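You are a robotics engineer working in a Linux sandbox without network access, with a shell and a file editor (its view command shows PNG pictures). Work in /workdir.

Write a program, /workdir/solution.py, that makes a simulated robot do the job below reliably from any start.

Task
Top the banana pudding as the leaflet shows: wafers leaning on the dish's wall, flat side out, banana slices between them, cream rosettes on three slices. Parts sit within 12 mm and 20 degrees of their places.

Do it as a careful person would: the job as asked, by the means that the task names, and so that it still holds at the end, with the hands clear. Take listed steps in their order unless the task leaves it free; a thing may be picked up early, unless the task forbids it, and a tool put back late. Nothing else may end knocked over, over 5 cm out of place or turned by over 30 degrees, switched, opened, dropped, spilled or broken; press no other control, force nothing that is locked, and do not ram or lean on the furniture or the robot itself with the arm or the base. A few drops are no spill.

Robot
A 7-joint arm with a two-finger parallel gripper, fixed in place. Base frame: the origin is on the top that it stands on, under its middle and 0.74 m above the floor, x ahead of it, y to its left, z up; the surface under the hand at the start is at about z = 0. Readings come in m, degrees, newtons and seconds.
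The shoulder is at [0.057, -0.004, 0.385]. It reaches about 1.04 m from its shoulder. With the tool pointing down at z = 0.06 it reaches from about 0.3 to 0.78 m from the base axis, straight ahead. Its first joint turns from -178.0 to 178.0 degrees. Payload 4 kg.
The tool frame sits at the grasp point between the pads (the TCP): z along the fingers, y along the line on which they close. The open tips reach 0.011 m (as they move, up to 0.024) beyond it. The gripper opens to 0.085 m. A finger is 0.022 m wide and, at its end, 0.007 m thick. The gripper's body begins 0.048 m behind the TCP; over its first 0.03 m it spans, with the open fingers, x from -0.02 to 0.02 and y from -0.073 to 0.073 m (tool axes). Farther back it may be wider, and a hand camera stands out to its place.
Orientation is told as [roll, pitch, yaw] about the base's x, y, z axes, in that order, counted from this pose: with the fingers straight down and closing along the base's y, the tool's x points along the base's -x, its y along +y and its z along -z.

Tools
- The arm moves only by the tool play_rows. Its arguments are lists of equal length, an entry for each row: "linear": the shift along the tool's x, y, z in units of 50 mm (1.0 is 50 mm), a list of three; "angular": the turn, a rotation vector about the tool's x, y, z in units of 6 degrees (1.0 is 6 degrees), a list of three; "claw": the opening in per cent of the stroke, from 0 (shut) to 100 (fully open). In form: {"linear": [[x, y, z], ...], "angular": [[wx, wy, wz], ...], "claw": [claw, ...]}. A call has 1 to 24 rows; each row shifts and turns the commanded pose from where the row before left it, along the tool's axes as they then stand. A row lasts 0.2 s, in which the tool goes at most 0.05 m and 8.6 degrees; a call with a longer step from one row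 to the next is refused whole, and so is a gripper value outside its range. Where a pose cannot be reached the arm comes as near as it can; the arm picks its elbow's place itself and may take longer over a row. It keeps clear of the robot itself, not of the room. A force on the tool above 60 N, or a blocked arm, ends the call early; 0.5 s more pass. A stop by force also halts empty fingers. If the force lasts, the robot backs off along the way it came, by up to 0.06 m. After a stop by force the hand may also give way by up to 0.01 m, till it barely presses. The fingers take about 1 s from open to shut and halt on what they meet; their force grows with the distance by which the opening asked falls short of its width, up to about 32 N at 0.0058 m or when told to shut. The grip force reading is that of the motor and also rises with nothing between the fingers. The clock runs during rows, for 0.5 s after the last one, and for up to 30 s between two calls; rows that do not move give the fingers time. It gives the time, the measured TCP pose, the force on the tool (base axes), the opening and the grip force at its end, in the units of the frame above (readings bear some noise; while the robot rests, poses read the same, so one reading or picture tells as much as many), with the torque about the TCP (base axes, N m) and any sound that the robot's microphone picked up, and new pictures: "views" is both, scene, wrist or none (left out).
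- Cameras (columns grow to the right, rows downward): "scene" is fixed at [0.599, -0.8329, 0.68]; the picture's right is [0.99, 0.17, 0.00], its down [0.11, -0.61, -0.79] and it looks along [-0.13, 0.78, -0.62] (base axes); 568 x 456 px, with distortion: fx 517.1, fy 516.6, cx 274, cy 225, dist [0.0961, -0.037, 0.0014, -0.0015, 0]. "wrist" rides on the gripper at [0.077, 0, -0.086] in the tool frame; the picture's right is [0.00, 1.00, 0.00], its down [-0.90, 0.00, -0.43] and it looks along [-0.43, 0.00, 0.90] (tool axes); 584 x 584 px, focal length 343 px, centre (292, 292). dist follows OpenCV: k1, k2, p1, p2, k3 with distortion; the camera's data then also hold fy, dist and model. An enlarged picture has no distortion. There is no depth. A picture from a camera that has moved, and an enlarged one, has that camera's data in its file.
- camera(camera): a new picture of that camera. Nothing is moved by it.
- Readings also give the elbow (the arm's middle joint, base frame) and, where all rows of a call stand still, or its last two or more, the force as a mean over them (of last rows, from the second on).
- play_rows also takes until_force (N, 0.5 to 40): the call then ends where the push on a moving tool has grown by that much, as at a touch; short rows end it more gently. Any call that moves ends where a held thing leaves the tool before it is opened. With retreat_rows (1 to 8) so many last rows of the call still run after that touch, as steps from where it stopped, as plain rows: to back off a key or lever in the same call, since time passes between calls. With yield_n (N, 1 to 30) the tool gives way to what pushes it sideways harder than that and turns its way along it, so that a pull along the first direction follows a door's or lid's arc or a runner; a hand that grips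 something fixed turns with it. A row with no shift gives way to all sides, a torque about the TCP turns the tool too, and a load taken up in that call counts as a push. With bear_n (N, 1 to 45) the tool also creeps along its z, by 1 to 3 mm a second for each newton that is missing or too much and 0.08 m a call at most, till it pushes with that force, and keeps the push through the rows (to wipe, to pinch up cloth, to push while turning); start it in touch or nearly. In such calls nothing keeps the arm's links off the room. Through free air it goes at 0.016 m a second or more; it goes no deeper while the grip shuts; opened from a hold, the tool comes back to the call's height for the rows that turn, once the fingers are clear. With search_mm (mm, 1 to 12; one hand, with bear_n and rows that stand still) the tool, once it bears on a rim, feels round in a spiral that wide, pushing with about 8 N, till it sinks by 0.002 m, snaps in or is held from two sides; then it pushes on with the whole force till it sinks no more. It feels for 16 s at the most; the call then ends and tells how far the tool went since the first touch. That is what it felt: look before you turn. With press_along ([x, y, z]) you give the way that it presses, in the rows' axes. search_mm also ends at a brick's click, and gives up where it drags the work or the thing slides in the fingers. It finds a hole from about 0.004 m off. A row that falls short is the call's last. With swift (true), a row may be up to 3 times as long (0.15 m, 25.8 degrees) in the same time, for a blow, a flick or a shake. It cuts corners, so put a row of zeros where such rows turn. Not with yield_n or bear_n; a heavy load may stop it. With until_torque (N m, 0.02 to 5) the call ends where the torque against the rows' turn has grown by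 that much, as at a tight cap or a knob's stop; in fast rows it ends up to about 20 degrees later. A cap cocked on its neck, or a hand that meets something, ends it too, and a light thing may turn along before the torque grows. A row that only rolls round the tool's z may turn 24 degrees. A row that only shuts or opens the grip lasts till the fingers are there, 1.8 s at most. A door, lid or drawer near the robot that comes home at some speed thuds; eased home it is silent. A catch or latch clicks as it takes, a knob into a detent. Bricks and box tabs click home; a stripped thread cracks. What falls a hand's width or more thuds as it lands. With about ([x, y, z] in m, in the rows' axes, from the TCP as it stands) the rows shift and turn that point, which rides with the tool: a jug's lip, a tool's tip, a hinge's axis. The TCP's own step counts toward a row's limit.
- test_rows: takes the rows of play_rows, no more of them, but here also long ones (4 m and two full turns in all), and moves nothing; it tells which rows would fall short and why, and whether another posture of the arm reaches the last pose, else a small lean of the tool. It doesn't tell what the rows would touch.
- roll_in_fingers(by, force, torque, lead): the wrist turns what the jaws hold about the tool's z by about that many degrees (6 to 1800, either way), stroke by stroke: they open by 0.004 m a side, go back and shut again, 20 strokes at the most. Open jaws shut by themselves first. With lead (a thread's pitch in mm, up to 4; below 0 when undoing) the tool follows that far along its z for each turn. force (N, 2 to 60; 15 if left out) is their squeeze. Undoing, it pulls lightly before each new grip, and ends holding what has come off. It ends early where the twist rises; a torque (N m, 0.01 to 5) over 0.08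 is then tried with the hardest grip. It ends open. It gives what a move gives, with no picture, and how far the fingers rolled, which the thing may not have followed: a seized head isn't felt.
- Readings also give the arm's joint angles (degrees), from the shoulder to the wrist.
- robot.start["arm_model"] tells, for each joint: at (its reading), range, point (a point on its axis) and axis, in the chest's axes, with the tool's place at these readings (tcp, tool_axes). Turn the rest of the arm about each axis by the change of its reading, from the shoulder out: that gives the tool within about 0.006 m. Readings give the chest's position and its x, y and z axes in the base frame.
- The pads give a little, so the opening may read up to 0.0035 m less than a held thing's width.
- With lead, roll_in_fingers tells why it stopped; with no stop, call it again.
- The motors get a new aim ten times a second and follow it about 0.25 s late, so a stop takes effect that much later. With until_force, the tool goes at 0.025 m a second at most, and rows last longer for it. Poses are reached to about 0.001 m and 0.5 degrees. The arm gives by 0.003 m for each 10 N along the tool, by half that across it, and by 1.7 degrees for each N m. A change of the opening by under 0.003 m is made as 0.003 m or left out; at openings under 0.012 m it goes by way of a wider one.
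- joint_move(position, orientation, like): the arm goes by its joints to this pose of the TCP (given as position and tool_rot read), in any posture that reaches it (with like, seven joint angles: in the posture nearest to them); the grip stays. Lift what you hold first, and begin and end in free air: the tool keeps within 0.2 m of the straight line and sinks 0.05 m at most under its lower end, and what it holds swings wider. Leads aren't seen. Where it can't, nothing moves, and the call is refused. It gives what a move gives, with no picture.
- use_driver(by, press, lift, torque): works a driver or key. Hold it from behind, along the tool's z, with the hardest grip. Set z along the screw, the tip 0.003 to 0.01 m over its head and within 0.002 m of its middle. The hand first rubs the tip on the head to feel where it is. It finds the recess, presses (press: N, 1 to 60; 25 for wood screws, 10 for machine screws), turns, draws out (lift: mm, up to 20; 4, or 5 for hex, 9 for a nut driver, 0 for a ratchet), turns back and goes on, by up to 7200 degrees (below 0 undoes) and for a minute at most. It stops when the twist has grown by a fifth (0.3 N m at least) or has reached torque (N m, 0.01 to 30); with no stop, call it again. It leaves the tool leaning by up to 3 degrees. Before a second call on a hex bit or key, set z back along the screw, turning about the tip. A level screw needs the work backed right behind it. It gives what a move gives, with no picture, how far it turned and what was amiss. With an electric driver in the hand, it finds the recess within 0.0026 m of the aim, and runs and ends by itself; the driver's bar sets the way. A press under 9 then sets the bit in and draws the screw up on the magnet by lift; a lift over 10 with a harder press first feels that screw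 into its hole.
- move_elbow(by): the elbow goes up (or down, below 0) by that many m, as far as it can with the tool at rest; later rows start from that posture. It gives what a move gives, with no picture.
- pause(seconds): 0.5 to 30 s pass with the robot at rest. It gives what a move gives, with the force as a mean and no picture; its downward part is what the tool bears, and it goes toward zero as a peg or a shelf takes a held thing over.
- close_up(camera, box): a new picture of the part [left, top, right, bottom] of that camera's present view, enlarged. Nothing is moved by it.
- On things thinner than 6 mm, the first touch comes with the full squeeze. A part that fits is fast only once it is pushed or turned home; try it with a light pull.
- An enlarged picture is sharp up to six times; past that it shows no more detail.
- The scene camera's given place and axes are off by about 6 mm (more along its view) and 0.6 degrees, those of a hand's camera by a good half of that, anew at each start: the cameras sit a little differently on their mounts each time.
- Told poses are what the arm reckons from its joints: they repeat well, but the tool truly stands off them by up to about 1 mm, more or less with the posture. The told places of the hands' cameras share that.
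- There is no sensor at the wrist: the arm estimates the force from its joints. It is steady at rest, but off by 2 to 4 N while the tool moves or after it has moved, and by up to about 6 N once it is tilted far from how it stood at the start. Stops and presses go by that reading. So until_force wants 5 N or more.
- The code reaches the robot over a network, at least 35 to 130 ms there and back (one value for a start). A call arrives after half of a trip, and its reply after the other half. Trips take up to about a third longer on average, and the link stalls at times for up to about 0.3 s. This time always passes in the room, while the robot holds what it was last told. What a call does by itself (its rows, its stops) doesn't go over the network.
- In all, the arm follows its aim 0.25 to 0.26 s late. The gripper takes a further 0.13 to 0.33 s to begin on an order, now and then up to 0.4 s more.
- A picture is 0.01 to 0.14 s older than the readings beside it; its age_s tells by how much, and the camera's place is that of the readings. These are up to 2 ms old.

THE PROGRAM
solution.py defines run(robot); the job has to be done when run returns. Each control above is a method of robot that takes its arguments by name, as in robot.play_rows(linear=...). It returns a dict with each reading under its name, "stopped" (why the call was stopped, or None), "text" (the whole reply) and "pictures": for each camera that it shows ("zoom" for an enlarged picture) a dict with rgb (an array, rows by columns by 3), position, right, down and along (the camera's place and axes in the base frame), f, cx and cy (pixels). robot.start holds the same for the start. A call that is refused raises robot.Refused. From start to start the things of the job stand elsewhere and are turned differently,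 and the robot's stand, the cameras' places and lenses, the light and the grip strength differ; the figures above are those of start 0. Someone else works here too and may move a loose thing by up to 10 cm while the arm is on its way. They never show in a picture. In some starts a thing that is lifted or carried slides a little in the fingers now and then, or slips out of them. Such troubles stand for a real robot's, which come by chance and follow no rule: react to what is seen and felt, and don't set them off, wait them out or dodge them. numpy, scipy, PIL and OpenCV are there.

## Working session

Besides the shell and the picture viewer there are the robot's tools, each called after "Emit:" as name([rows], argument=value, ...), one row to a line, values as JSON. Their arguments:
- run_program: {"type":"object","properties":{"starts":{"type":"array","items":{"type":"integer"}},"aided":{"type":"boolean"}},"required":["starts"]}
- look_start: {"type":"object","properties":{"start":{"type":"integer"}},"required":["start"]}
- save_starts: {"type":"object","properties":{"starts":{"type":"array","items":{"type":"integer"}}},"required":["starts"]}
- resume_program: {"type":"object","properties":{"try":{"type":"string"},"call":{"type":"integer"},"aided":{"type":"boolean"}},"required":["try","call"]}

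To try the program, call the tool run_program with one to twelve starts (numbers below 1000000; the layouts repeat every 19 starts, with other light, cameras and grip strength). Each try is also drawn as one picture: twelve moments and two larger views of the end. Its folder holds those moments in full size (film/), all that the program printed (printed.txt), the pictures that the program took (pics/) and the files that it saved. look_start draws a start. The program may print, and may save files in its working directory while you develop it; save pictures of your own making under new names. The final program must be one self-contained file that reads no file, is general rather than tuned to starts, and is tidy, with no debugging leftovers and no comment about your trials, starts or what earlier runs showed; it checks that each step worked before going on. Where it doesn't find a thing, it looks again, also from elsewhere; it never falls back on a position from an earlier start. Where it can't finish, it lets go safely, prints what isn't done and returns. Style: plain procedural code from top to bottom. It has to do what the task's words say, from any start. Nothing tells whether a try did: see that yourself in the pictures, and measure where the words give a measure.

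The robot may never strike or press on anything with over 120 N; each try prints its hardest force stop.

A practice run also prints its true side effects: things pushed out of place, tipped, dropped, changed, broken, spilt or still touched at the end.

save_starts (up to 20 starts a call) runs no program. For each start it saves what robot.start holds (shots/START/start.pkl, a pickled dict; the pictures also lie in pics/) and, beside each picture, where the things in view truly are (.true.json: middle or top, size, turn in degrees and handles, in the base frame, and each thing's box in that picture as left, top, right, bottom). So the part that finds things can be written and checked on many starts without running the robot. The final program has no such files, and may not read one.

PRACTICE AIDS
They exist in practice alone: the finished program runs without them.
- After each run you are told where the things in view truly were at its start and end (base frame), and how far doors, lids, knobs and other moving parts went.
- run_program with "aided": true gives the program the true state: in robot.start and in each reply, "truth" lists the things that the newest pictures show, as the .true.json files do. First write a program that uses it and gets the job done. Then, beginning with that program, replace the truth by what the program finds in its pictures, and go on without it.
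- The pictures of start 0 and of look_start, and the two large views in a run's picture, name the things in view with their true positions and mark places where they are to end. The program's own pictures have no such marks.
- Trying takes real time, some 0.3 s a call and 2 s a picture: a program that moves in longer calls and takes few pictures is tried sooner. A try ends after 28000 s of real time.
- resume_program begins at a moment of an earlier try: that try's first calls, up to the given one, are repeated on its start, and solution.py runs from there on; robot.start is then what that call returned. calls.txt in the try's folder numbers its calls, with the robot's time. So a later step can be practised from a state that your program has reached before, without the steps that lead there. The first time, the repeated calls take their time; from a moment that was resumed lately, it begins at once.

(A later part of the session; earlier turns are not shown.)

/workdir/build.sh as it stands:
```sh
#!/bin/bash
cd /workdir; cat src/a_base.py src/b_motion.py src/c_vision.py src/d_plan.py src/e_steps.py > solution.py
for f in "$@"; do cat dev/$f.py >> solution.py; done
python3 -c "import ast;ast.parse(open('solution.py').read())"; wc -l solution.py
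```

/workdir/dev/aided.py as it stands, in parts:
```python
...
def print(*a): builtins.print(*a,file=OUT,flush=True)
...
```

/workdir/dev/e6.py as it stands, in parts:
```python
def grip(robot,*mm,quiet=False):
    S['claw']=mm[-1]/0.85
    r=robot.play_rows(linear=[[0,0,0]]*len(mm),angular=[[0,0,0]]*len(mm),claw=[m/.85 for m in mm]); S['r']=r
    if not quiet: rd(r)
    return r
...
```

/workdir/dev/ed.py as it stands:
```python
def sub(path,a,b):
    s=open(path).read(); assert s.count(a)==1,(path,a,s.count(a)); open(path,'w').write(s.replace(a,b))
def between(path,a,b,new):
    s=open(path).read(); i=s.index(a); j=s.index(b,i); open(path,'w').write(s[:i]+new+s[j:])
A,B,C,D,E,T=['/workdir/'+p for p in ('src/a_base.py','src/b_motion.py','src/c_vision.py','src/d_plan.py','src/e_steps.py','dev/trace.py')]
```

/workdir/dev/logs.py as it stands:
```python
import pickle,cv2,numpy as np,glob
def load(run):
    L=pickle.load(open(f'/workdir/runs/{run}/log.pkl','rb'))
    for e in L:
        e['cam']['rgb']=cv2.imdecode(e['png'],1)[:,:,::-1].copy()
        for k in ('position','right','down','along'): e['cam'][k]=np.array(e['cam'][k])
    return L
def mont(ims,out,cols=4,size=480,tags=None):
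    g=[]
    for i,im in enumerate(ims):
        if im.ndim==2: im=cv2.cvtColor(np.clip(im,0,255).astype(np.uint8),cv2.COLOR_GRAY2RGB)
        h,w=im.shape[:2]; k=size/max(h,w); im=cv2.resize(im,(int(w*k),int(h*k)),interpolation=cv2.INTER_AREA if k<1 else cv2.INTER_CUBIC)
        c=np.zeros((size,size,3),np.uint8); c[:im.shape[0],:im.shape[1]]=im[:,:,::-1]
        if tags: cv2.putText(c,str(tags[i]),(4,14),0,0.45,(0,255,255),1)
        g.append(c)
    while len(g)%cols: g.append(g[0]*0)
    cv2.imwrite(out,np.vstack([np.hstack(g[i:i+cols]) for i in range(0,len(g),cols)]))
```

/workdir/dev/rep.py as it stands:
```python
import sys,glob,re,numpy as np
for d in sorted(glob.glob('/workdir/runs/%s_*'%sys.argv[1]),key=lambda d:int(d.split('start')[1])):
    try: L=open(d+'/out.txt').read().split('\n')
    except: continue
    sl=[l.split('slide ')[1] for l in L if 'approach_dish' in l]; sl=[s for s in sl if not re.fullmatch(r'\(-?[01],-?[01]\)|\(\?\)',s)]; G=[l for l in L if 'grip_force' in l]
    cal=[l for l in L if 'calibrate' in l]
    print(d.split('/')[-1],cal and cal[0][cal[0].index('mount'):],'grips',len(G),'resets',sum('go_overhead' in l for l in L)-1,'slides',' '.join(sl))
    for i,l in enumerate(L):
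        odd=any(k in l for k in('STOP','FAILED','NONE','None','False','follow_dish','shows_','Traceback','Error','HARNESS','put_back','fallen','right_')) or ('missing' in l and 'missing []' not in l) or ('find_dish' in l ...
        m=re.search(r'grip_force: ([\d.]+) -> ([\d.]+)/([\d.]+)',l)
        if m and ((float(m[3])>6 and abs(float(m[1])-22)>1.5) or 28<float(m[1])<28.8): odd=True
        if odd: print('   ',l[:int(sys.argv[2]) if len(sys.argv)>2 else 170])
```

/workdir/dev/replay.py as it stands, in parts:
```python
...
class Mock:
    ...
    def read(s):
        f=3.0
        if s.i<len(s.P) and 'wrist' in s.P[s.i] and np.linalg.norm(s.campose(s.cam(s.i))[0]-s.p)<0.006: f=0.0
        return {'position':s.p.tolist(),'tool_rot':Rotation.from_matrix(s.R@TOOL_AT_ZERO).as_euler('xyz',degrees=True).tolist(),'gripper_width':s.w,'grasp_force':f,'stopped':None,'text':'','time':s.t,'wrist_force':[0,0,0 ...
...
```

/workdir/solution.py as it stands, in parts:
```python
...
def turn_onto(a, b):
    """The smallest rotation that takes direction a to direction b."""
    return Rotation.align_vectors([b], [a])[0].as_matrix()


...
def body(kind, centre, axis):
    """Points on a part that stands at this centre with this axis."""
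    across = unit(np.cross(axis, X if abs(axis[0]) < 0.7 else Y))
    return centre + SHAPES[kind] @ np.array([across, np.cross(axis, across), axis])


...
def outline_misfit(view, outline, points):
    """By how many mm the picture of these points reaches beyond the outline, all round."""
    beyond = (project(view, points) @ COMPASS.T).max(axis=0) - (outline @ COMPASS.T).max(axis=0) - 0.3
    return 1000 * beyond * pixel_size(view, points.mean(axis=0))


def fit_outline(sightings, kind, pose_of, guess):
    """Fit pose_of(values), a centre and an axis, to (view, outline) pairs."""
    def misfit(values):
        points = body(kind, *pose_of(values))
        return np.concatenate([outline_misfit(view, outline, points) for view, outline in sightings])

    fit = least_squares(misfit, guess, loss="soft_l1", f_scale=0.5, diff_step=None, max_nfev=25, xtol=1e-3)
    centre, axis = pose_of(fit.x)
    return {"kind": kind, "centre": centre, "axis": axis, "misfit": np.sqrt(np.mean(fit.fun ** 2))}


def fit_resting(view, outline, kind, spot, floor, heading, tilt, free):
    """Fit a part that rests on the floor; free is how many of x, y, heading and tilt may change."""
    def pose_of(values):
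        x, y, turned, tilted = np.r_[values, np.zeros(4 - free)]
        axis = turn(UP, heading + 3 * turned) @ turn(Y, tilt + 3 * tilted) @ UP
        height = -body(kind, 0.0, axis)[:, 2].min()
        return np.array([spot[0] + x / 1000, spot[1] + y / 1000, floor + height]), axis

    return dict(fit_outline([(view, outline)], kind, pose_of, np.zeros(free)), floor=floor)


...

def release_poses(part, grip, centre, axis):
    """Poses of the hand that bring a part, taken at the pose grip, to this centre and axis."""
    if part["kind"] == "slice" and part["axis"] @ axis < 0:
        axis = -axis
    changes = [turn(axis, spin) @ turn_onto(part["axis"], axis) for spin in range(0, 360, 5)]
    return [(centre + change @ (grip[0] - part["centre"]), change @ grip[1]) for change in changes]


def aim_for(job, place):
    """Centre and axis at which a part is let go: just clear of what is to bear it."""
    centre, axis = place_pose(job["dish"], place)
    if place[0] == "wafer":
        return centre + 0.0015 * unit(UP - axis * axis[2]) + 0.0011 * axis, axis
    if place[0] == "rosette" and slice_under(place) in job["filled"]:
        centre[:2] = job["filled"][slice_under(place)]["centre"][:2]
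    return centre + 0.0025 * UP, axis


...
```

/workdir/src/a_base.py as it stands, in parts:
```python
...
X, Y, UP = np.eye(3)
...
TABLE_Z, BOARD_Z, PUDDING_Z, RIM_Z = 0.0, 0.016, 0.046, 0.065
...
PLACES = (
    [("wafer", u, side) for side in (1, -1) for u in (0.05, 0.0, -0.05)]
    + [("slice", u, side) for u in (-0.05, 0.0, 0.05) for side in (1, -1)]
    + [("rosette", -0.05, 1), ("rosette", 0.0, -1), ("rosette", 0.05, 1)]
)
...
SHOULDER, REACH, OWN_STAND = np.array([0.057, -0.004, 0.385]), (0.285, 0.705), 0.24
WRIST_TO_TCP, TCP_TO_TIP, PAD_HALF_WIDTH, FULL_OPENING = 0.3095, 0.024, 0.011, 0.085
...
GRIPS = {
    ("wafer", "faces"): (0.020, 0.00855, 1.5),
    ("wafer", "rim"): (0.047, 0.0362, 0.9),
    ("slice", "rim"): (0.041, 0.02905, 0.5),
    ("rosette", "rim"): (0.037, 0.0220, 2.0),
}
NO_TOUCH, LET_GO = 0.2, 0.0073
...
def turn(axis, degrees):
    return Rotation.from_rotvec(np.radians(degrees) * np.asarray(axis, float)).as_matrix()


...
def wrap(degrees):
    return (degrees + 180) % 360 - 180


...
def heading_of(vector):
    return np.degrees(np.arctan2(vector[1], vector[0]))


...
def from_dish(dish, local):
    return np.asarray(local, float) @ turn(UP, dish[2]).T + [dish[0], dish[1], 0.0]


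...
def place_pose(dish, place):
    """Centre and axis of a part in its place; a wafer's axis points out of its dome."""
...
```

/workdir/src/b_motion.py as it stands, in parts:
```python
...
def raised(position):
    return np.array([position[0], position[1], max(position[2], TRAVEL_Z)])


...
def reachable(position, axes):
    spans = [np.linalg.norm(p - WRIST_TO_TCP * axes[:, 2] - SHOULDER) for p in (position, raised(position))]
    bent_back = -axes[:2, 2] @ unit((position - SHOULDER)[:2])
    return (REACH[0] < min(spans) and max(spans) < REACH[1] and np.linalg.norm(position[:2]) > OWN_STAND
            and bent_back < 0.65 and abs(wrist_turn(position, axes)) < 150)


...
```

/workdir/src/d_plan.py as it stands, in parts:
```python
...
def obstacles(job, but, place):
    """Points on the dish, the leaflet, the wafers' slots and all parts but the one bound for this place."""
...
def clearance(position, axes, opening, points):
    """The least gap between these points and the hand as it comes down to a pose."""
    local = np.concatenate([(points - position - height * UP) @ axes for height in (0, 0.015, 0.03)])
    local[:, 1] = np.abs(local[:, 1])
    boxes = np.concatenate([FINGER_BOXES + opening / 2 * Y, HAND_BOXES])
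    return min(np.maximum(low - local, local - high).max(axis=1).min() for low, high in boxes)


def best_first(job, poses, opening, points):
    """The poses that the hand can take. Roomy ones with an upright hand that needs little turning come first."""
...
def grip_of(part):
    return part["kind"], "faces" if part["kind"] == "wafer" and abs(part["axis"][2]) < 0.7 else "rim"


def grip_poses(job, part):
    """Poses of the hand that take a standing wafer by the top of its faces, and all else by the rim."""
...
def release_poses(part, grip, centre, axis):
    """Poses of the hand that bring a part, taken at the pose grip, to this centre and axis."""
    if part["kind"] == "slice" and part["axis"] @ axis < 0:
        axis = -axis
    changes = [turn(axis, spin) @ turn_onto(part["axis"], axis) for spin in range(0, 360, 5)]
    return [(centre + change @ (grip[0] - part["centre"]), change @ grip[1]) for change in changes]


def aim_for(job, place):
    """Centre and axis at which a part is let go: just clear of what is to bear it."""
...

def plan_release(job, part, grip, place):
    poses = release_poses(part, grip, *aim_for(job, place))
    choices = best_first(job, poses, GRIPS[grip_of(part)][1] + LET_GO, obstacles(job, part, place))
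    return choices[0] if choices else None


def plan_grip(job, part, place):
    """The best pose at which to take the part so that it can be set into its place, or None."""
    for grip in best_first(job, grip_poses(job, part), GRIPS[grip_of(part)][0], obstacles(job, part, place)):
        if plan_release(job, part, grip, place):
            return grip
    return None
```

```bash
cd /workdir && sed -n 62,80p runs/025_start107/out.txt | cut -c1-220; grep -l "left the tool\|held thing left" runs/0*/out.txt runs/0*/printed.txt 2>/dev/null | tr '\n' ' '; echo; cat dev/drop.py; sed -n 1,60p dev/lib.py
```

```text
 290.8 see_again: slice[179.5 -25.3  21.5] ax[  0.   0. 100.] m0.42 -> slice[179.6 -25.   21.5] ax[  0.   0. 100.] m0.29 true-seen [-0.2 -0.   0.5] tilt 0
 292.3 close_in: ('slice', -0.05, 1) [179.6 -25.   41.3] h0 t0 l0
 300.9 grip_force: 29.05 -> 30.0/0.35
 306.2 grip_force: 29.00 -> 29.0/0.35
 311.2 grip_force: 28.95 -> 29.7/0.40
 316.7 grip_force: 28.90 -> 29.7/0.30
 322.2 grip_force: 28.85 -> 29.0/0.47
 325.4 play: STOP stopped in row 1: the held thing left the tool; the commanded pose is  F[0.7 1.1 1.1] [179.6 -25.3  41. ] h-0 t0 l-0 []
 327.7 grip_force: 28.80 -> 29.0/0.22
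 333.2 grip_force: 28.75 -> 29.0/0.27
 338.9 grip_force: 28.70 -> 29.0/0.10
 344.1 grip_force: 28.65 -> 28.7/0.65
 346.1 still_held: True 0.70
 347.7 approach_dish: slide (1,-0)
 351.1 still_held: True 1.10
 356.6 set_down: True [-50.   21.9  73.8] h-45 t0 l0
 360.1 inspect_dish: 7 filled; slice[-47.6  21.1  51.5] ax[  0.   0. 100.] m0.00; missing []
 367.1 see_again: slice[262.  -18.9  21.5] ax[  0.   0. 100.] m0.58 -> slice[261.5 -19.   21.5] ax[  0.   0. 100.] m0.21 true-seen [0.7 0.2 0.5] tilt 0
 369.5 close_in: ('slice', -0.05, -1) [257.4 -19.   42.8] h0 t10 l0
runs/014_start22/out.txt runs/022_start55/out.txt runs/025_start106/out.txt runs/025_start107/out.txt runs/007_start0/printed.txt runs/009_start3/printed.txt 


# ======== injected drops
_move = move; _D = dict(rng=None, n=0, last=None, when=None)
def move(job, position, axes, *a, **k):
    if _D["rng"] is None: _D["rng"] = np.random.default_rng(int(abs(job["robot"].start["pictures"]["wrist"]["rgb"].astype(float).sum())) % 100000)
    rng = _D["rng"]
    if job["held"] is not None:
        if _D["last"] is not job["held"]:
            _D["last"] = job["held"]; _D["step"] = 0
            _D["when"] = rng.choice([0, 0, 0, 1, 1, 2, 3]) if rng.random() < DROP_RATE[job["held"][0]["kind"]] and _D["n"] < DROP_MOST else None
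        if _D["when"] == _D["step"]:
            here, now = pose(job["reading"]); f = rng.uniform(0.2, 0.9); _D["n"] += 1
            _move(job, here + f * (position - here), now @ Rotation.from_rotvec(f * Rotation.from_matrix(now.T @ axes).as_rotvec()).as_matrix())
            o = job["opening"]; jaws(job, o + 0.004); jaws(job, o + 0.004); jaws(job, o + 0.012); jaws(job, o)
            r = job["robot"].camera(camera="scene"); kind = job["held"][0]["kind"]
            say("       HARNESS drop %s at %s" % (kind, _pose(pose(job["reading"]))))
            _D["report"] = kind
        _D["step"] += 1
    return _move(job, position, axes, *a, **k)
_choose = choose_part
def choose_part(job, place):
    if _D.get("report"):
        T = {tuple(t["centre"]): t for e in _LOG[-3:] for t in e["truth"] or []}
        T.update({tuple(t["centre"]): t for t in job["robot"].camera(camera="scene").get("truth") or []})
        odd = [t for t in T.values() if t["name"].split()[-1] in SHAPES and not any(np.linalg.norm(t["centre"] - p["centre"]) < 0.006 for p in list(job["filled"].values()) + _D.get("parts", []))]
        say("       HARNESS now", [(t["name"].split()[-1], np.round(_loc(t["centre"])).tolist(), t.get("tilt")) for t in odd if t["name"].split()[-1] == _D["report"]]); _D["report"] = None
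    r = _choose(job, place); _D["parts"] = [p for p in job["parts"] if p is not r]
    return r
DROP_RATE = dict(wafer=0.35, slice=0.35, rosette=0.5); DROP_MOST = 7
import sys,glob,pickle,time; sys.path.insert(0,'/workdir/dev')
from logs import *
exec(''.join(open(f).read() for f in sorted(glob.glob('/workdir/src/*.py'))))
np.set_printoptions(precision=1,suppress=True,linewidth=220)
def V(e): return with_hand(remount(make_view(e['cam'],e['job']['cast']),e['job']['mount']),e['r'])
import json
def picview(path,cast=(0,0),width=0.085):
    c=json.load(open(path[:-4]+'.json')); c['rgb']=cv2.imread(path)[:,:,::-1].copy()
    v=make_view(c,cast); ty=v['axes'][:,0]; tz=unit(0.9*v['axes'][:,2]-0.43*v['axes'][:,1]); tx=np.cross(ty,tz); ax=np.c_[tx,ty,tz]
    r=dict(position=v['place']-ax@CAMERA,tool_rot=Rotation.from_matrix(ax@TOOL_AT_ZERO).as_euler('xyz',degrees=True),gripper_width=width)
    return with_hand(v,r)
```

```bash
cd /workdir && python3 - <<'E'
import sys; sys.path.insert(0,'dev')
from ed import *
between(D,'def plan_release(','def plan_grip(','''def plan_release(job, part, grip, place):
    """The best pose at which to let the part go, or None. If it can, a wafer keeps its top edge up."""
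    poses = release_poses(part, grip, *aim_for(job, place))
    opening, points = GRIPS[grip_of(part)][1] + LET_GO, obstacles(job, part, place)
    unspun = poses[:1] if part["kind"] == "wafer" else []
    choices = best_first(job, unspun, opening, points) or best_first(job, poses, opening, points)
    return choices[0] if choices else None


''')
sub(D,'"""Poses of the hand that bring a part, taken at the pose grip, to this centre and axis."""','"""Poses of the hand that bring a part, taken at the pose grip, to this centre and axis, spun ever further."""')
E
./build.sh trace
```

```text
1055 solution.py
```

Emit:
run_program(starts=[312,313,314,315,316,317])

```text
start 312: the program ran to its end; ended at 685 s after 572 calls; force stops 0; side effects: none; picture: runs/034_start312/film.png
truly, at the start (base frame, m): large wafer middle [0.371, 0.159, 0.034], turned -45.0 degrees; thick banana slice middle [0.626, -0.308, 0.022], turned -45.0 degrees; large wafer middle [0.424, 0.106, 0.034], turned -45.0 degrees; thick banana slice middle [0.675, -0.357, 0.022], turned 10.0 degrees; large wafer middle [0.477, 0.053, 0.034], turned -45.0 degrees; thick banana slice middle [0.725, -0.407, 0.022], turned 65.0 degrees; large wafer middle [0.301, 0.088, 0.034], turned -45.0 degrees; thick banana slice middle [0.67, -0.274, 0.022], turned -133.0 degrees; large wafer middle [0.354, 0.035, 0.034], turned -45.0 degrees; thick banana slice middle [0.728, -0.304, 0.022], turned 175.0 degrees; large wafer middle [0.407, -0.018, 0.034], turned -45.0 degrees; thick banana slice middle [0.778, -0.354, 0.022], turned -130.0 degrees; frozen cream rosette middle [0.754, -0.193, 0.028], turned -57.0 degrees; frozen cream rosette middle [0.786, -0.23, 0.028], turned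 126.0 degrees; frozen cream rosette middle [0.854, -0.305, 0.028], turned 138.0 degrees
truly, at the end (base frame, m): large wafer middle [0.579, -0.028, 0.065], turned -45.0 degrees; thick banana slice middle [0.554, -0.126, 0.052], turned 0.0 degrees; large wafer middle [0.614, -0.063, 0.065], turned -44.0 degrees; thick banana slice middle [0.62, -0.131, 0.052], turned -36.0 degrees; large wafer middle [0.65, -0.099, 0.065], turned -45.0 degrees; thick banana slice middle [0.589, -0.161, 0.052], turned 14.0 degrees; large wafer middle [0.488, -0.12, 0.065], turned -45.0 degrees; thick banana slice middle [0.519, -0.091, 0.052], turned -88.0 degrees; large wafer middle [0.523, -0.154, 0.064], turned -45.0 degrees; thick banana slice middle [0.549, -0.059, 0.052], turned -140.0 degrees; large wafer middle [0.559, -0.19, 0.064], turned -45.0 degrees; thick banana slice middle [0.584, -0.095, 0.052], turned -85.0 degrees; frozen cream rosette middle [0.549, -0.06, 0.069], turned -64.0 degrees; frozen cream rosette middle [0.554, -0.128, 0.069], turned 129.0 degrees; frozen cream rosette middle [0.62, -0.133, 0.069], turned 115.0 degrees; pudding dish middle [0.569, -0.11, 0.041], turned -45.0 degrees
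The pudding is topped.

start 313: the program ran to its end; ended at 663 s after 540 calls; force stops 0; side effects: none; picture: runs/034_start313/film.png
truly, at the start (base frame, m): large wafer middle [0.05, 0.375, 0.034], turned 0.0 degrees; thick banana slice middle [0.56, 0.225, 0.022], turned 0.0 degrees; large wafer middle [0.125, 0.375, 0.034], turned 0.0 degrees; thick banana slice middle [0.63, 0.225, 0.022], turned 55.0 degrees; large wafer middle [0.2, 0.375, 0.034], turned 0.0 degrees; thick banana slice middle [0.7, 0.225, 0.022], turned 110.0 degrees; large wafer middle [0.05, 0.275, 0.034], turned 0.0 degrees; thick banana slice middle [0.548, 0.302, 0.022], turned 33.0 degrees; large wafer middle [0.125, 0.275, 0.034], turned 0.0 degrees; thick banana slice middle [0.63, 0.3, 0.022], turned -140.0 degrees; large wafer middle [0.2, 0.275, 0.034], turned 0.0 degrees; thick banana slice middle [0.7, 0.3, 0.022], turned -85.0 degrees; frozen cream rosette middle [0.546, 0.396, 0.028], turned -3.0 degrees; frozen cream rosette middle [0.63, 0.395, 0.028], turned 0.0 degrees; frozen cream rosette middle [0.7, 0.395, 0.028], turned 0.0 degrees; pudding dish middle [0.38, 0.325, 0.041], turned 0.0 degrees
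truly, at the end (base frame, m): large wafer middle [0.331, 0.389, 0.065], turned 0.0 degrees; thick banana slice middle [0.381, 0.302, 0.052], turned 45.0 degrees; large wafer middle [0.381, 0.389, 0.065], turned 0.0 degrees; thick banana slice middle [0.431, 0.346, 0.052], turned 9.0 degrees; large wafer middle [0.43, 0.389, 0.065], turned 0.0 degrees; thick banana slice middle [0.431, 0.303, 0.052], turned 154.0 degrees; large wafer middle [0.329, 0.26, 0.065], turned 5.0 degrees; thick banana slice middle [0.33, 0.346, 0.052], turned -12.0 degrees; large wafer middle [0.379, 0.26, 0.065], turned 0.0 degrees; thick banana slice middle [0.33, 0.303, 0.052], turned 170.0 degrees; large wafer middle [0.429, 0.26, 0.065], turned 0.0 degrees; thick banana slice middle [0.381, 0.347, 0.052], turned -40.0 degrees; frozen cream rosette middle [0.331, 0.346, 0.069], turned -4.0 degrees; frozen cream rosette middle [0.383, 0.303, 0.069], turned 0.0 degrees; frozen cream rosette middle [0.431, 0.345, 0.069], turned -7.0 degrees; pudding dish middle [0.38, 0.325, 0.041], turned 0.0 degrees
The pudding is topped.

start 314: the program ran to its end; ended at 616 s after 532 calls; force stops 0; side effects: none; picture: runs/034_start314/film.png
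truly, at the start (base frame, m): large wafer middle [0.15, 0.325, 0.034], turned 0.0 degrees; thick banana slice middle [0.66, 0.175, 0.022], turned 0.0 degrees; large wafer middle [0.225, 0.325, 0.034], turned 0.0 degrees; thick banana slice middle [0.73, 0.175, 0.022], turned 55.0 degrees; large wafer middle [0.3, 0.325, 0.034], turned 0.0 degrees; thick banana slice middle [0.814, 0.172, 0.022], turned -33.0 degrees; large wafer middle [0.15, 0.225, 0.034], turned 0.0 degrees; thick banana slice middle [0.66, 0.25, 0.022], turned 165.0 degrees; large wafer middle [0.225, 0.225, 0.034], turned 0.0 degrees; thick banana slice middle [0.73, 0.25, 0.022], turned -140.0 degrees; large wafer middle [0.3, 0.225, 0.034], turned 0.0 degrees; thick banana slice middle [0.82, 0.26, 0.022], turned 126.0 degrees; frozen cream rosette middle [0.66, 0.345, 0.028], turned 0.0 degrees; frozen cream rosette middle [0.73, 0.345, 0.028], turned 0.0 degrees; frozen cream rosette middle [0.8, 0.345, 0.028], turned 0.0 degrees; pudding dish middle [0.48, 0.275, 0.041], turned 0.0 degrees
truly, at the end (base frame, m): large wafer middle [0.429, 0.34, 0.065], turned 0.0 degrees; thick banana slice middle [0.481, 0.253, 0.052], turned 45.0 degrees; large wafer middle [0.479, 0.34, 0.065], turned 0.0 degrees; thick banana slice middle [0.53, 0.297, 0.052], turned 99.0 degrees; large wafer middle [0.529, 0.34, 0.065], turned 0.0 degrees; thick banana slice middle [0.53, 0.254, 0.052], turned -87.0 degrees; large wafer middle [0.43, 0.21, 0.065], turned 0.0 degrees; thick banana slice middle [0.43, 0.297, 0.052], turned 120.0 degrees; large wafer middle [0.48, 0.21, 0.065], turned 0.0 degrees; thick banana slice middle [0.431, 0.254, 0.052], turned 170.0 degrees; large wafer middle [0.53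, 0.21, 0.065], turned 0.0 degrees; thick banana slice middle [0.481, 0.297, 0.052], turned 156.0 degrees; frozen cream rosette middle [0.431, 0.298, 0.069], turned 0.0 degrees; frozen cream rosette middle [0.481, 0.255, 0.069], turned -40.0 degrees; frozen cream rosette middle [0.53, 0.298, 0.069], turned -11.0 degrees; pudding dish middle [0.48, 0.275, 0.041], turned 0.0 degrees
The pudding is topped.

start 315: the program ran to its end; ended at 643 s after 522 calls; force stops 0; side effects: none; picture: runs/034_start315/film.png
truly, at the start (base frame, m): large wafer middle [0.336, 0.194, 0.034], turned -45.0 degrees; thick banana slice middle [0.59, -0.272, 0.022], turned -45.0 degrees; large wafer middle [0.389, 0.141, 0.034], turned -45.0 degrees; thick banana slice middle [0.64, -0.322, 0.022], turned 10.0 degrees; large wafer middle [0.442, 0.088, 0.034], turned -45.0 degrees; thick banana slice middle [0.689, -0.371, 0.022], turned 65.0 degrees; large wafer middle [0.265, 0.124, 0.034], turned -45.0 degrees; thick banana slice middle [0.643, -0.219, 0.022], turned 120.0 degrees; large wafer middle [0.318, 0.071, 0.034], turned -45.0 degrees; thick banana slice middle [0.693, -0.269, 0.022], turned 175.0 degrees; large wafer middle [0.371, 0.018, 0.034], turned -45.0 degrees; thick banana slice middle [0.733, -0.32, 0.022], turned 60.0 degrees; frozen cream rosette middle [0.711, -0.152, 0.028], turned -45.0 degrees; frozen cream rosette middle [0.76, -0.202, 0.028], turned -45.0 degrees; frozen cream rosette middle [0.81, -0.251, 0.028], turned -45.0 degrees; pudding leaflet middle [0.728, 0.12, 0.133], turned -45.0 degrees
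truly, at the end (base frame, m): large wafer middle [0.544, 0.007, 0.065], turned -45.0 degrees; thick banana slice middle [0.519, -0.09, 0.052], turned 0.0 degrees; large wafer middle [0.579, -0.028, 0.064], turned -45.0 degrees; thick banana slice middle [0.586, -0.094, 0.052], turned 54.0 degrees; large wafer middle [0.615, -0.064, 0.065], turned -45.0 degrees; thick banana slice middle [0.553, -0.127, 0.052], turned 115.0 degrees; large wafer middle [0.453, -0.084, 0.065], turned -45.0 degrees; thick banana slice middle [0.514, -0.024, 0.052], turned 75.0 degrees; large wafer middle [0.488, -0.12, 0.065], turned -45.0 degrees; thick banana slice middle [0.484, -0.055, 0.052], turned -140.0 degrees; large wafer middle [0.523, -0.155, 0.065], turned -45.0 degrees; thick banana slice middle [0.55, -0.059, 0.052], turned 104.0 degrees; frozen cream rosette middle [0.514, -0.026, 0.069], turned -38.0 degrees; frozen cream rosette middle [0.518, -0.09, 0.069], turned -51.0 degrees; frozen cream rosette middle [0.586, -0.095, 0.069], turned -40.0 degrees; pudding dish middle [0.534, -0.074, 0.041], turned -45.0 degrees
The pudding is topped.

start 316: the program ran to its end; ended at 605 s after 483 calls; force stops 0; side effects: none; picture: runs/034_start316/film.png
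truly, at the start (base frame, m): large wafer middle [0.336, 0.194, 0.034], turned -45.0 degrees; thick banana slice middle [0.59, -0.272, 0.022], turned -45.0 degrees; large wafer middle [0.389, 0.141, 0.034], turned -45.0 degrees; thick banana slice middle [0.64, -0.322, 0.022], turned 10.0 degrees; large wafer middle [0.442, 0.088, 0.034], turned -45.0 degrees; thick banana slice middle [0.672, -0.369, 0.022], turned -24.0 degrees; large wafer middle [0.265, 0.124, 0.034], turned -45.0 degrees; thick banana slice middle [0.643, -0.219, 0.022], turned 120.0 degrees; large wafer middle [0.318, 0.071, 0.034], turned -45.0 degrees; thick banana slice middle [0.706, -0.273, 0.022], turned 138.0 degrees; large wafer middle [0.371, 0.018, 0.034], turned -45.0 degrees; thick banana slice middle [0.728, -0.314, 0.022], turned -41.0 degrees; frozen cream rosette middle [0.711, -0.152, 0.028], turned -45.0 degrees; frozen cream rosette middle [0.786, -0.199, 0.028], turned -57.0 degrees; frozen cream rosette middle [0.81, -0.251, 0.028], turned -45.0 degrees
truly, at the end (base frame, m): large wafer middle [0.543, 0.007, 0.065], turned -45.0 degrees; thick banana slice middle [0.518, -0.09, 0.052], turned 0.0 degrees; large wafer middle [0.578, -0.028, 0.064], turned -45.0 degrees; thick banana slice middle [0.584, -0.095, 0.052], turned -36.0 degrees; large wafer middle [0.614, -0.063, 0.065], turned -45.0 degrees; thick banana slice middle [0.554, -0.125, 0.052], turned 28.0 degrees; large wafer middle [0.452, -0.084, 0.065], turned -54.0 degrees; thick banana slice middle [0.513, -0.024, 0.052], turned 75.0 degrees; large wafer middle [0.488, -0.119, 0.065], turned -45.0 degrees; thick banana slice middle [0.483, -0.055, 0.052], turned -173.0 degrees; large wafer middle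 [0.524, -0.155, 0.065], turned -45.0 degrees; thick banana slice middle [0.549, -0.058, 0.052], turned 8.0 degrees; frozen cream rosette middle [0.513, -0.025, 0.069], turned -45.0 degrees; frozen cream rosette middle [0.584, -0.095, 0.069], turned -76.0 degrees; frozen cream rosette middle [0.517, -0.09, 0.069], turned -41.0 degrees; pudding dish middle [0.534, -0.074, 0.041], turned -45.0 degrees
The pudding is topped.

start 317: the program ran to its end; ended at 642 s after 515 calls; force stops 0; side effects: none; picture: runs/034_start317/film.png
truly, at the start (base frame, m): large wafer middle [0.336, 0.194, 0.034], turned -45.0 degrees; thick banana slice middle [0.59, -0.272, 0.022], turned -45.0 degrees; large wafer middle [0.389, 0.141, 0.034], turned -45.0 degrees; thick banana slice middle [0.64, -0.322, 0.022], turned 10.0 degrees; large wafer middle [0.442, 0.088, 0.034], turned -45.0 degrees; thick banana slice middle [0.683, -0.355, 0.022], turned -27.0 degrees; large wafer middle [0.265, 0.124, 0.034], turned -45.0 degrees; thick banana slice middle [0.643, -0.219, 0.022], turned 120.0 degrees; large wafer middle [0.318, 0.071, 0.034], turned -45.0 degrees; thick banana slice middle [0.693, -0.269, 0.022], turned 175.0 degrees; large wafer middle [0.371, 0.018, 0.034], turned -45.0 degrees; thick banana slice middle [0.742, -0.318, 0.022], turned -130.0 degrees; frozen cream rosette middle [0.689, -0.156, 0.028], turned -160.0 degrees; frozen cream rosette middle [0.76, -0.202, 0.028], turned -45.0 degrees; frozen cream rosette middle [0.81, -0.251, 0.028], turned -45.0 degrees; pudding dish middle [0.534, -0.074, 0.041], turned -45.0 degrees
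truly, at the end (base frame, m): large wafer middle [0.543, 0.007, 0.064], turned -45.0 degrees; thick banana slice middle [0.521, -0.089, 0.052], turned 0.0 degrees; large wafer middle [0.579, -0.028, 0.065], turned -45.0 degrees; thick banana slice middle [0.586, -0.093, 0.052], turned -36.0 degrees; large wafer middle [0.614, -0.065, 0.064], turned -45.0 degrees; thick banana slice middle [0.555, -0.125, 0.052], turned -77.0 degrees; large wafer middle [0.453, -0.085, 0.065], turned -56.0 degrees; thick banana slice middle [0.516, -0.023, 0.052], turned 164.0 degrees; large wafer middle [0.488, -0.119, 0.065], turned -45.0 degrees; thick banana slice middle [0.484, -0.054, 0.052], turned -139.0 degrees; large wafer middle [0.524, -0.155, 0.065], turned -45.0 degrees; thick banana slice middle [0.551, -0.059, 0.052], turned -85.0 degrees; frozen cream rosette middle [0.516, -0.022, 0.069], turned -158.0 degrees; frozen cream rosette middle [0.521, -0.087, 0.069], turned -41.0 degrees; frozen cream rosette middle [0.585, -0.094, 0.069], turned -45.0 degrees; pudding dish middle [0.534, -0.074, 0.041], turned -45.0 degrees
The pudding is topped.
```

```bash
cd /workdir && python3 dev/rep.py 034 | grep -v "find_dish\|shows_between" | cut -c1-200; for s in 313 315 316 317; do echo == $s; grep -E "close_in: \('wafer|set_down" runs/034_start$s/out.txt | sed -n 9,12p; done
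```

```text
034_start312 mount [  1.9  -1.9   3.1 -12.8  -4.4   4.4] cast [10.9  6.8] grips 38 resets 1 slides 
     462.0 grip_force: 28.75 -> 29.3/0.10
     467.6 grip_force: 28.70 -> 29.3/0.05
     473.1 grip_force: 28.65 -> 28.9/0.95
034_start313 mount [ 0.7 -1.  -0.  -1.5  8.8  9.7] cast [2.1 0.1] grips 31 resets 2 slides 
     607.7 play: STOP stopped in row 5: the held thing left the tool; the commanded pose is  F[ 1.3 -3.5 -0.6] [315.8  69.6 123.3] h15 t10 l0 []
     615.1 still_held: False 0.10
     625.6 inspect_dish: 14 filled; None; missing [('rosette', 0.05, 1)]
034_start314 mount [-0.3 -3.4  2.6  0.  -6.1  0.3] cast [6.7 3.6] grips 32 resets 1 slides 
034_start315 mount [-2.   2.6  3.4 -5.2 -5.4 -0.5] cast [-14.4  -8.7] grips 29 resets 1 slides 
     422.2 grip_force: 28.75 -> 29.2/0.08
     427.9 grip_force: 28.60 -> 28.8/1.02
034_start316 mount [ 0.6  0.2 -1.7 -3.2 -5.5 -5.7] cast [10.7  4.4] grips 23 resets 2 slides 
     405.3 grip_force: 28.75 -> 29.0/0.05
     410.8 grip_force: 28.60 -> 28.7/0.90
034_start317 mount [ 0.7  2.8  1.8 -5.7  9.1  2.9] cast [14.2  8.7] grips 25 resets 2 slides 
     558.9 see_again: rosette[250.   69.5  28. ] ax[  0.   0. 100.] m0.49 -> None 
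     558.9 close_in: ('rosette', 0.0, -1) None
     571.6 inspect_dish: 13 filled; None; missing [('rosette', 0.0, -1)]
== 313
 198.1 close_in: ('wafer', 0.0, -1) [-254.7  -49.7   65.1] h0 t0 l-0
 230.4 set_down: True [  0.  -79.2  93.6] h0 t0 l-27
 249.8 close_in: ('wafer', -0.05, -1) [-335.1  -49.6   64.6] h0 t10 l-0
 271.3 set_down: True [-50.2 -79.3  93.6] h0 t0 l-27
== 315
 179.7 close_in: ('wafer', 0.0, -1) [-249.2  -50.    64.6] h-0 t-10 l-0
 198.5 set_down: True [  5.2 -79.   93.2] h0 t-9 l-27
 216.9 close_in: ('wafer', -0.05, -1) [-318.8  -50.    63.3] h0 t-20 l-0
 256.2 set_down: True [-39.4 -78.5  92. ] h0 t-18 l-27
== 316
 172.2 close_in: ('wafer', 0.0, -1) [-249.3  -50.    64.6] h-0 t-10 l-0
 192.4 set_down: True [  5.2 -78.8  93.2] h0 t-9 l-27
 210.7 close_in: ('wafer', -0.05, -1) [-319.2  -50.3   63.3] h0 t-20 l-0
 238.7 set_down: True [-49.9 -79.4  93.6] h-0 t0 l-27
== 317
 199.9 close_in: ('wafer', 0.0, -1) [-249.8  -49.7   64.6] h-0 t-10 l-0
 219.1 set_down: True [  5.2 -78.8  93.2] h0 t-9 l-27
 237.3 close_in: ('wafer', -0.05, -1) [-319.7  -49.8   63.3] h0 t-20 l-0
 267.5 set_down: True [-50.2 -79.4  93.6] h0 t-0 l-27
```

```bash
cd /workdir && grep -h -A6 "HARNESS drop" runs/0*/out.txt | grep HARNESS | cut -c1-230 | head -60; echo; awk '$1>596' runs/034_start313/out.txt | cut -c1-200
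```

```text
       HARNESS drop wafer at [-180.6   49.9   84.3] h0 t0 l-0
       HARNESS now [('wafer', [-180.0, 49.0, 34.0], 90)]
       HARNESS drop wafer at [-193.4  -18.4  144.8] h-0 t-7 l-0
       HARNESS now [('wafer', [-195.0, 6.0, 21.0], 180)]
       HARNESS drop slice at [146.7 -71.5 144.7] h-0 t-0 l0
       HARNESS now []
       HARNESS drop rosette at [245.   70.8  75. ] h-0 t10 l-0
       HARNESS now [('rosette', [248.0, 72.0, 28.0], 0)]
       HARNESS drop rosette at [  0.8 -20.9 132.7] h-0 t-0 l-0
       HARNESS now [('rosette', [29.0, 15.0, 56.0], 140)]
       HARNESS drop wafer at [-50.2  80.2 141. ] h-0 t0 l27
       HARNESS now [('wafer', [-50.0, 55.0, 61.0], 37)]
       HARNESS drop wafer at [-28.   -0.  145.3] h25 t0 l0
       HARNESS now [('wafer', [-49.0, 27.0, 51.0], 0), ('wafer', [-23.0, 20.0, 54.0], 160), ('wafer', [-52.0, 50.0, 69.0], 33), ('wafer', [-51.0, 59.0, 62.0], 44)]
       HARNESS drop slice at [ 83.5 -24.8 144.6] h0 t6 l-0
       HARNESS now [('slice', [-46.0, 19.0, 61.0], 12), ('slice', [11.0, -10.0, 52.0], 0)]
       HARNESS drop slice at [317.6 -22.8 102. ] h-0 t20 l-0
       HARNESS now [('slice', [-45.0, 18.0, 61.0], 12), ('slice', [321.0, -24.0, 22.0], 0)]
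       HARNESS drop slice at [-80.4   9.3 145. ] h-15 t3 l1
       HARNESS now [('slice', [-73.0, 7.0, 55.0], 14), ('slice', [-44.0, 19.0, 61.0], 12), ('slice', [15.0, 6.0, 55.0], 15)]
       HARNESS drop rosette at [144.5  51.  144.9] h-0 t14 l-0
       HARNESS now [('rosette', [-44.0, 17.0, 78.0], 12), ('rosette', [121.0, 29.0, 28.0], 0)]
       HARNESS drop rosette at [ 67.6  23.  144.9] h0 t-8 l-0
       HARNESS now [('rosette', [-44.0, 17.0, 78.0], 12), ('rosette', [77.0, 23.0, 56.0], 143)]
       HARNESS drop wafer at [-40.7  52.5 144.7] h0 t0 l18
       HARNESS now [('wafer', [-42.0, 22.0, 51.0], 180)]
       HARNESS drop wafer at [-36.7  58.3 145.3] h138 t-8 l-21
       HARNESS now [('wafer', [-43.0, 14.0, 51.0], 179), ('wafer', [-40.0, 43.0, 55.0], 155)]
       HARNESS drop wafer at [-319.   -50.9   91.8] h0 t-20 l0
       HARNESS now [('wafer', [-43.0, 13.0, 51.0], 180), ('wafer', [-329.0, -17.0, 21.0], 180), ('wafer', [-48.0, 66.0, 68.0], 60), ('wafer', [-40.0, 41.0, 55.0], 149)]
       HARNESS drop slice at [-82.4  -3.  144.2] h-0 t0 l0
       HARNESS now [('slice', [-64.0, -5.0, 56.0], 161)]
       HARNESS drop slice at [245.7 -24.8  63.5] h0 t10 l0
       HARNESS now [('slice', [-54.0, 21.0, 58.0], 170), ('slice', [251.0, -24.0, 22.0], 0)]
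       HARNESS drop slice at [217.  -19.8 145. ] h0 t16 l0
       HARNESS now [('slice', [217.0, -18.0, 22.0], 0)]
       HARNESS drop slice at [-120.     0.2  144.3] h0 t-0 l-0
       HARNESS now [('slice', [-118.0, -2.0, 22.0], 0)]
       HARNESS drop wafer at [-179.2   50.    98.7] h0 t0 l-0
       HARNESS now [('wafer', [-180.0, 54.0, 35.0], 64)]
       HARNESS drop wafer at [-335.1  -50.5  119.4] h0 t10 l0
       HARNESS now [('wafer', [-332.0, -18.0, 21.0], 180)]
       HARNESS drop slice at [ 179.4 -101.3   66.2] h0 t0 l-0
       HARNESS now [('slice', [180.0, -99.0, 22.0], 0)]
       HARNESS drop slice at [-15.3 -19.3 144.9] h39 t0 l-0
       HARNESS now [('slice', [-16.0, -19.0, 51.0], 0)]
       HARNESS drop slice at [-95.2  -4.5 144.6] h9 t-0 l-0
       HARNESS now [('slice', [-66.0, -4.0, 57.0], 152)]
       HARNESS drop rosette at [166.1  70.3  86.4] h0 t0 l-0
       HARNESS now [('rosette', [166.0, 70.0, 28.0], 0)]
       HARNESS drop rosette at [-67.7  15.1 144. ] h-0 t0 l0
       HARNESS now [('rosette', [-69.0, 49.0, 55.0], 122)]

 606.1 grip_force: 22.00 -> 24.0/6.08
 607.7 play: STOP stopped in row 5: the held thing left the tool; the commanded pose is  F[ 1.3 -3.5 -0.6] [315.8  69.6 123.3] h15 t10 l0 []
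 612.0 grip_force: 22.00 -> 21.9/0.10
 615.1 shows_between_fingers: False
 615.1 still_held: False 0.10
 625.6 inspect_dish: 14 filled; None; missing [('rosette', 0.05, 1)]
 633.8 see_again: rosette[332.2  71.9  28. ] ax[  0.   0. 100.] m0.45 -> rosette[332.   72.4  28. ] ax[  0.   0. 100.] m0.37 
 636.1 close_in: ('rosette', 0.05, 1) [328.6  72.4  43.6] h0 t20 l0
 647.0 grip_force: 22.00 -> 24.8/6.03
 649.0 still_held: True 6.60
 651.4 approach_dish: slide (?)
 654.2 still_held: True 5.50
 659.6 set_down: True [47.6 21.2 87.1] h-0 t20 l0
 662.6 inspect_dish: 15 filled; rosette[52.  20.5 69. ] ax[  0.   0. 100.] m0.55; missing []
```

```bash
cd /workdir && cat > tmp/spin.py <<'E'
import sys; sys.path.insert(0,'/workdir/dev')
from lib import *
for dish,gt in (((0.534,-0.074,-45),20),((0.38,0.325,0),-10),((0.48,0.275,0),20)):
    dish=np.array(dish,float)
    job=dict(dish=dish,bench=dish,slots=[],parts=[],laid=set(),filled={},reading=dict(position=[0.4,0,0.15],tool_rot=[0,0,dish[2]]))
    for pl in PLACES[:5]:
        c,a=place_pose(dish,pl); job['parts'].append(dict(kind='wafer',centre=c,axis=a,floor=PUDDING_Z))
    part=dict(kind='wafer',centre=from_dish(dish,[-0.33,-0.05,0.0346]),axis=turn(UP,dish[2])@Y,floor=BOARD_Z)
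    place=PLACES[5]
    G=[g for g in grip_poses(job,part) if abs(wrap(heading_of(g[1][:,1])+90-dish[2]))<5]
    print(dish,[(round(np.degrees(np.arcsin(g[1][2,0]))),reachable(*g)) for g in G])
    for g in G:
        t=round(np.degrees(np.arcsin(g[1][2,0])))
        if t!=-gt: continue
        P=release_poses(part,g,*aim_for(job,place)); pts=obstacles(job,part,place)
        for i in (-5,-4,-3,-2,-1,0,1,2,3,4,5):
            p,ax=P[i]; print('  spin',5*i,'tilt %.0f'%np.degrees(np.arcsin(ax[2,0])),'reach',reachable(p,ax),'span %.3f'%np.linalg.norm(raised(p)-WRIST_TO_TCP*ax[:,2]-SHOULDER),'gap %.1f'%(1000*clearance(p,ax,GRIPS['wafer','faces'][1]+LET_GO,pts)))
E
python3 tmp/spin.py
```

```text
[  0.5  -0.1 -45. ] [(-30, np.True_), (-20, np.True_), (-10, np.False_), (0, np.False_), (10, np.False_), (20, np.False_), (30, np.False_), (40, np.True_), (50, np.True_), (60, np.True_)]
  spin -25 tilt 4 reach True span 0.317 gap 2.7
  spin -20 tilt 0 reach True span 0.345 gap 3.5
  spin -15 tilt -4 reach True span 0.374 gap 2.3
  spin -10 tilt -9 reach True span 0.403 gap 1.6
  spin -5 tilt -13 reach True span 0.432 gap 1.1
  spin 0 tilt -18 reach True span 0.460 gap 0.5
  spin 5 tilt -22 reach True span 0.488 gap -0.2
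  spin 10 tilt -26 reach True span 0.514 gap -1.0
  spin 15 tilt -31 reach True span 0.541 gap -1.1
  spin 20 tilt -35 reach True span 0.566 gap -1.1
  spin 25 tilt -39 reach True span 0.590 gap -3.1
[0.4 0.3 0. ] [(-30, np.True_), (-20, np.True_), (-10, np.False_), (0, np.False_), (10, np.True_), (20, np.True_), (30, np.True_), (40, np.True_), (50, np.True_), (60, np.True_)]
  spin -25 tilt 31 reach False span 0.158 gap -1.1
  spin -20 tilt 26 reach False span 0.166 gap -0.7
  spin -15 tilt 22 reach False span 0.179 gap -0.1
  spin -10 tilt 18 reach False span 0.197 gap 0.5
  spin -5 tilt 13 reach False span 0.219 gap 1.2
  spin 0 tilt 9 reach False span 0.243 gap 1.9
  spin 5 tilt 4 reach False span 0.269 gap 2.7
  spin 10 tilt -0 reach True span 0.296 gap 3.5
  spin 15 tilt -4 reach True span 0.324 gap 2.3
  spin 20 tilt -9 reach True span 0.352 gap 1.6
  spin 25 tilt -13 reach True span 0.380 gap 1.1
[0.5 0.3 0. ] [(-30, np.True_), (-20, np.True_), (-10, np.False_), (0, np.False_), (10, np.False_), (20, np.False_), (30, np.False_), (40, np.False_), (50, np.True_), (60, np.True_)]
  spin -25 tilt 4 reach True span 0.350 gap 2.7
  spin -20 tilt 0 reach True span 0.379 gap 3.5
  spin -15 tilt -4 reach True span 0.409 gap 2.3
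  spin -10 tilt -9 reach True span 0.438 gap 1.6
  spin -5 tilt -13 reach True span 0.466 gap 1.1
  spin 0 tilt -18 reach True span 0.494 gap 0.5
  spin 5 tilt -22 reach True span 0.522 gap -0.2
  spin 10 tilt -26 reach True span 0.549 gap -1.0
  spin 15 tilt -31 reach True span 0.575 gap -1.1
  spin 20 tilt -35 reach True span 0.600 gap -1.1
  spin 25 tilt -39 reach True span 0.624 gap -3.1
```

```bash
cd /workdir && python3 - <<'E'
import sys; sys.path.insert(0,'dev')
from ed import *
between(D,'def release_poses(','def aim_for(','''def release_poses(part, grip, centre, axis, most_spin):
    """Poses of the hand that bring a part, taken at the pose grip, to this centre and axis."""
    if part["kind"] == "slice" and part["axis"] @ axis < 0:
        axis = -axis
    changes = [turn(axis, spin) @ turn_onto(part["axis"], axis) for spin in range(-most_spin, most_spin + 1, 5)]
    return [(centre + change @ (grip[0] - part["centre"]), change @ grip[1]) for change in changes]


''')
between(D,'def plan_release(','def plan_grip(','''def plan_release(job, part, grip, place):
    """The best pose at which to let the part go, or None. If it can, a wafer keeps its top edge up."""
    opening, points = GRIPS[grip_of(part)][1] + LET_GO, obstacles(job, part, place)
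    for most_spin in (10, 180) if part["kind"] == "wafer" else (180,):
        choices = best_first(job, release_poses(part, grip, *aim_for(job, place), most_spin), opening, points)
        if choices:
            return choices[0]
    return None


''')
sub(C,', diff_step=None','')
sub(C,'def fit_outline(sightings, kind, pose_of, guess):\n    """Fit pose_of(values), a centre and an axis, to (view, outline) pairs."""\n    def misfit(values):\n        points = body(kind, *pose_of(values))\n        return np.concatenate([outline_misfit(view, outline, points) for view, outline in sightings])\n\n    fit = least_squares(misfit, guess, loss="soft_l1", f_scale=0.5, max_nfev=25, xtol=1e-3)\n    centre, axis = pose_of(fit.x)\n    return {"kind": kind, "centre": centre, "axis": axis, "misfit": np.sqrt(np.mean(fit.fun ** 2))}\n\n\n','')
sub(C,'    return dict(fit_outline([(view, outline)], kind, pose_of, np.zeros(free)), floor=floor)\n','''    fit = least_squares(lambda values: outline_misfit(view, outline, body(kind, *pose_of(values))),
                        np.zeros(free), loss="soft_l1", f_scale=0.5, max_nfev=25, xtol=1e-3)
    centre, axis = pose_of(fit.x)
    return {"kind": kind, "centre": centre, "axis": axis, "floor": floor, "misfit": np.sqrt(np.mean(fit.fun ** 2))}
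''')
E
./build.sh; python3 -m pyflakes solution.py 2>&1 | head; python3 - <<'E'
import ast,re,collections
s=open('/workdir/solution.py').read(); t=ast.parse(s)
defs=[n.name for n in t.body if isinstance(n,ast.FunctionDef)]
for n in t.body:
    if isinstance(n,ast.Assign):
        for g in n.targets: defs+=[x.id for x in ast.walk(g) if isinstance(x,ast.Name)]
use=collections.Counter(x.id for x in ast.walk(t) if isinstance(x,ast.Name) and isinstance(x.ctx,ast.Load))
print('unused',[d for d in defs if not use[d]])
print('long',[(i+1,len(l)) for i,l in enumerate(s.split('\n')) if len(l)>120])
print(re.findall(r'open\(|truth|pickle|print\(.*',s))
E
python3 dev/score.py 031 032 2>&1 | tail -12
```

```text
985 solution.py
python3.13: No module named pyflakes
unused ['run']
long [(181, 123), (531, 123), (537, 121)]
['print("Stopped:", trouble)', 'print(f"Not done: the {kind} at {1000 * u:+.0f} mm in the {\'far\' if side > 0 else \'near\'} row.")', 'print("The pudding is topped.")']
insp wafer {'ok': 1245} err [0.8 1.8 2.1] misfit [0.26, 0.62]
insp slice {'ok': 609, 'ghostFD': 9} err [1.2 2.5 2.8] misfit [0.0, 0.0]
insp rosette {'ghostFD': 19, 'ghostF': 193, 'ok': 122, 'fallen': 1} err [1.4 3.4 3.4] misfit [0.61, 1.25]
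near wafer {'ok': 46, 'ghostF': 16, 'ghost': 12} err [0.9 2.4 2.7] misfit [0.33, 0.77]
near slice {'ok': 138, 'ghostF': 2} err [0.8 1.8 2. ] misfit [0.24, 0.71]
near rosette {'ghostF': 14, 'ok': 54, 'ghostFD': 2} err [0.9 1.7 1.8] misfit [0.37, 0.67]
search wafer {'ok': 300} err [1.3 3.9 4.4] misfit [0.41, 0.91]
search slice {'ok': 307} err [0.9 2.4 2.6] misfit [0.43, 0.69]
search rosette {'ghostF': 82, 'ok': 335} err [1.2 2.4 2.5] misfit [0.46, 0.74]
```

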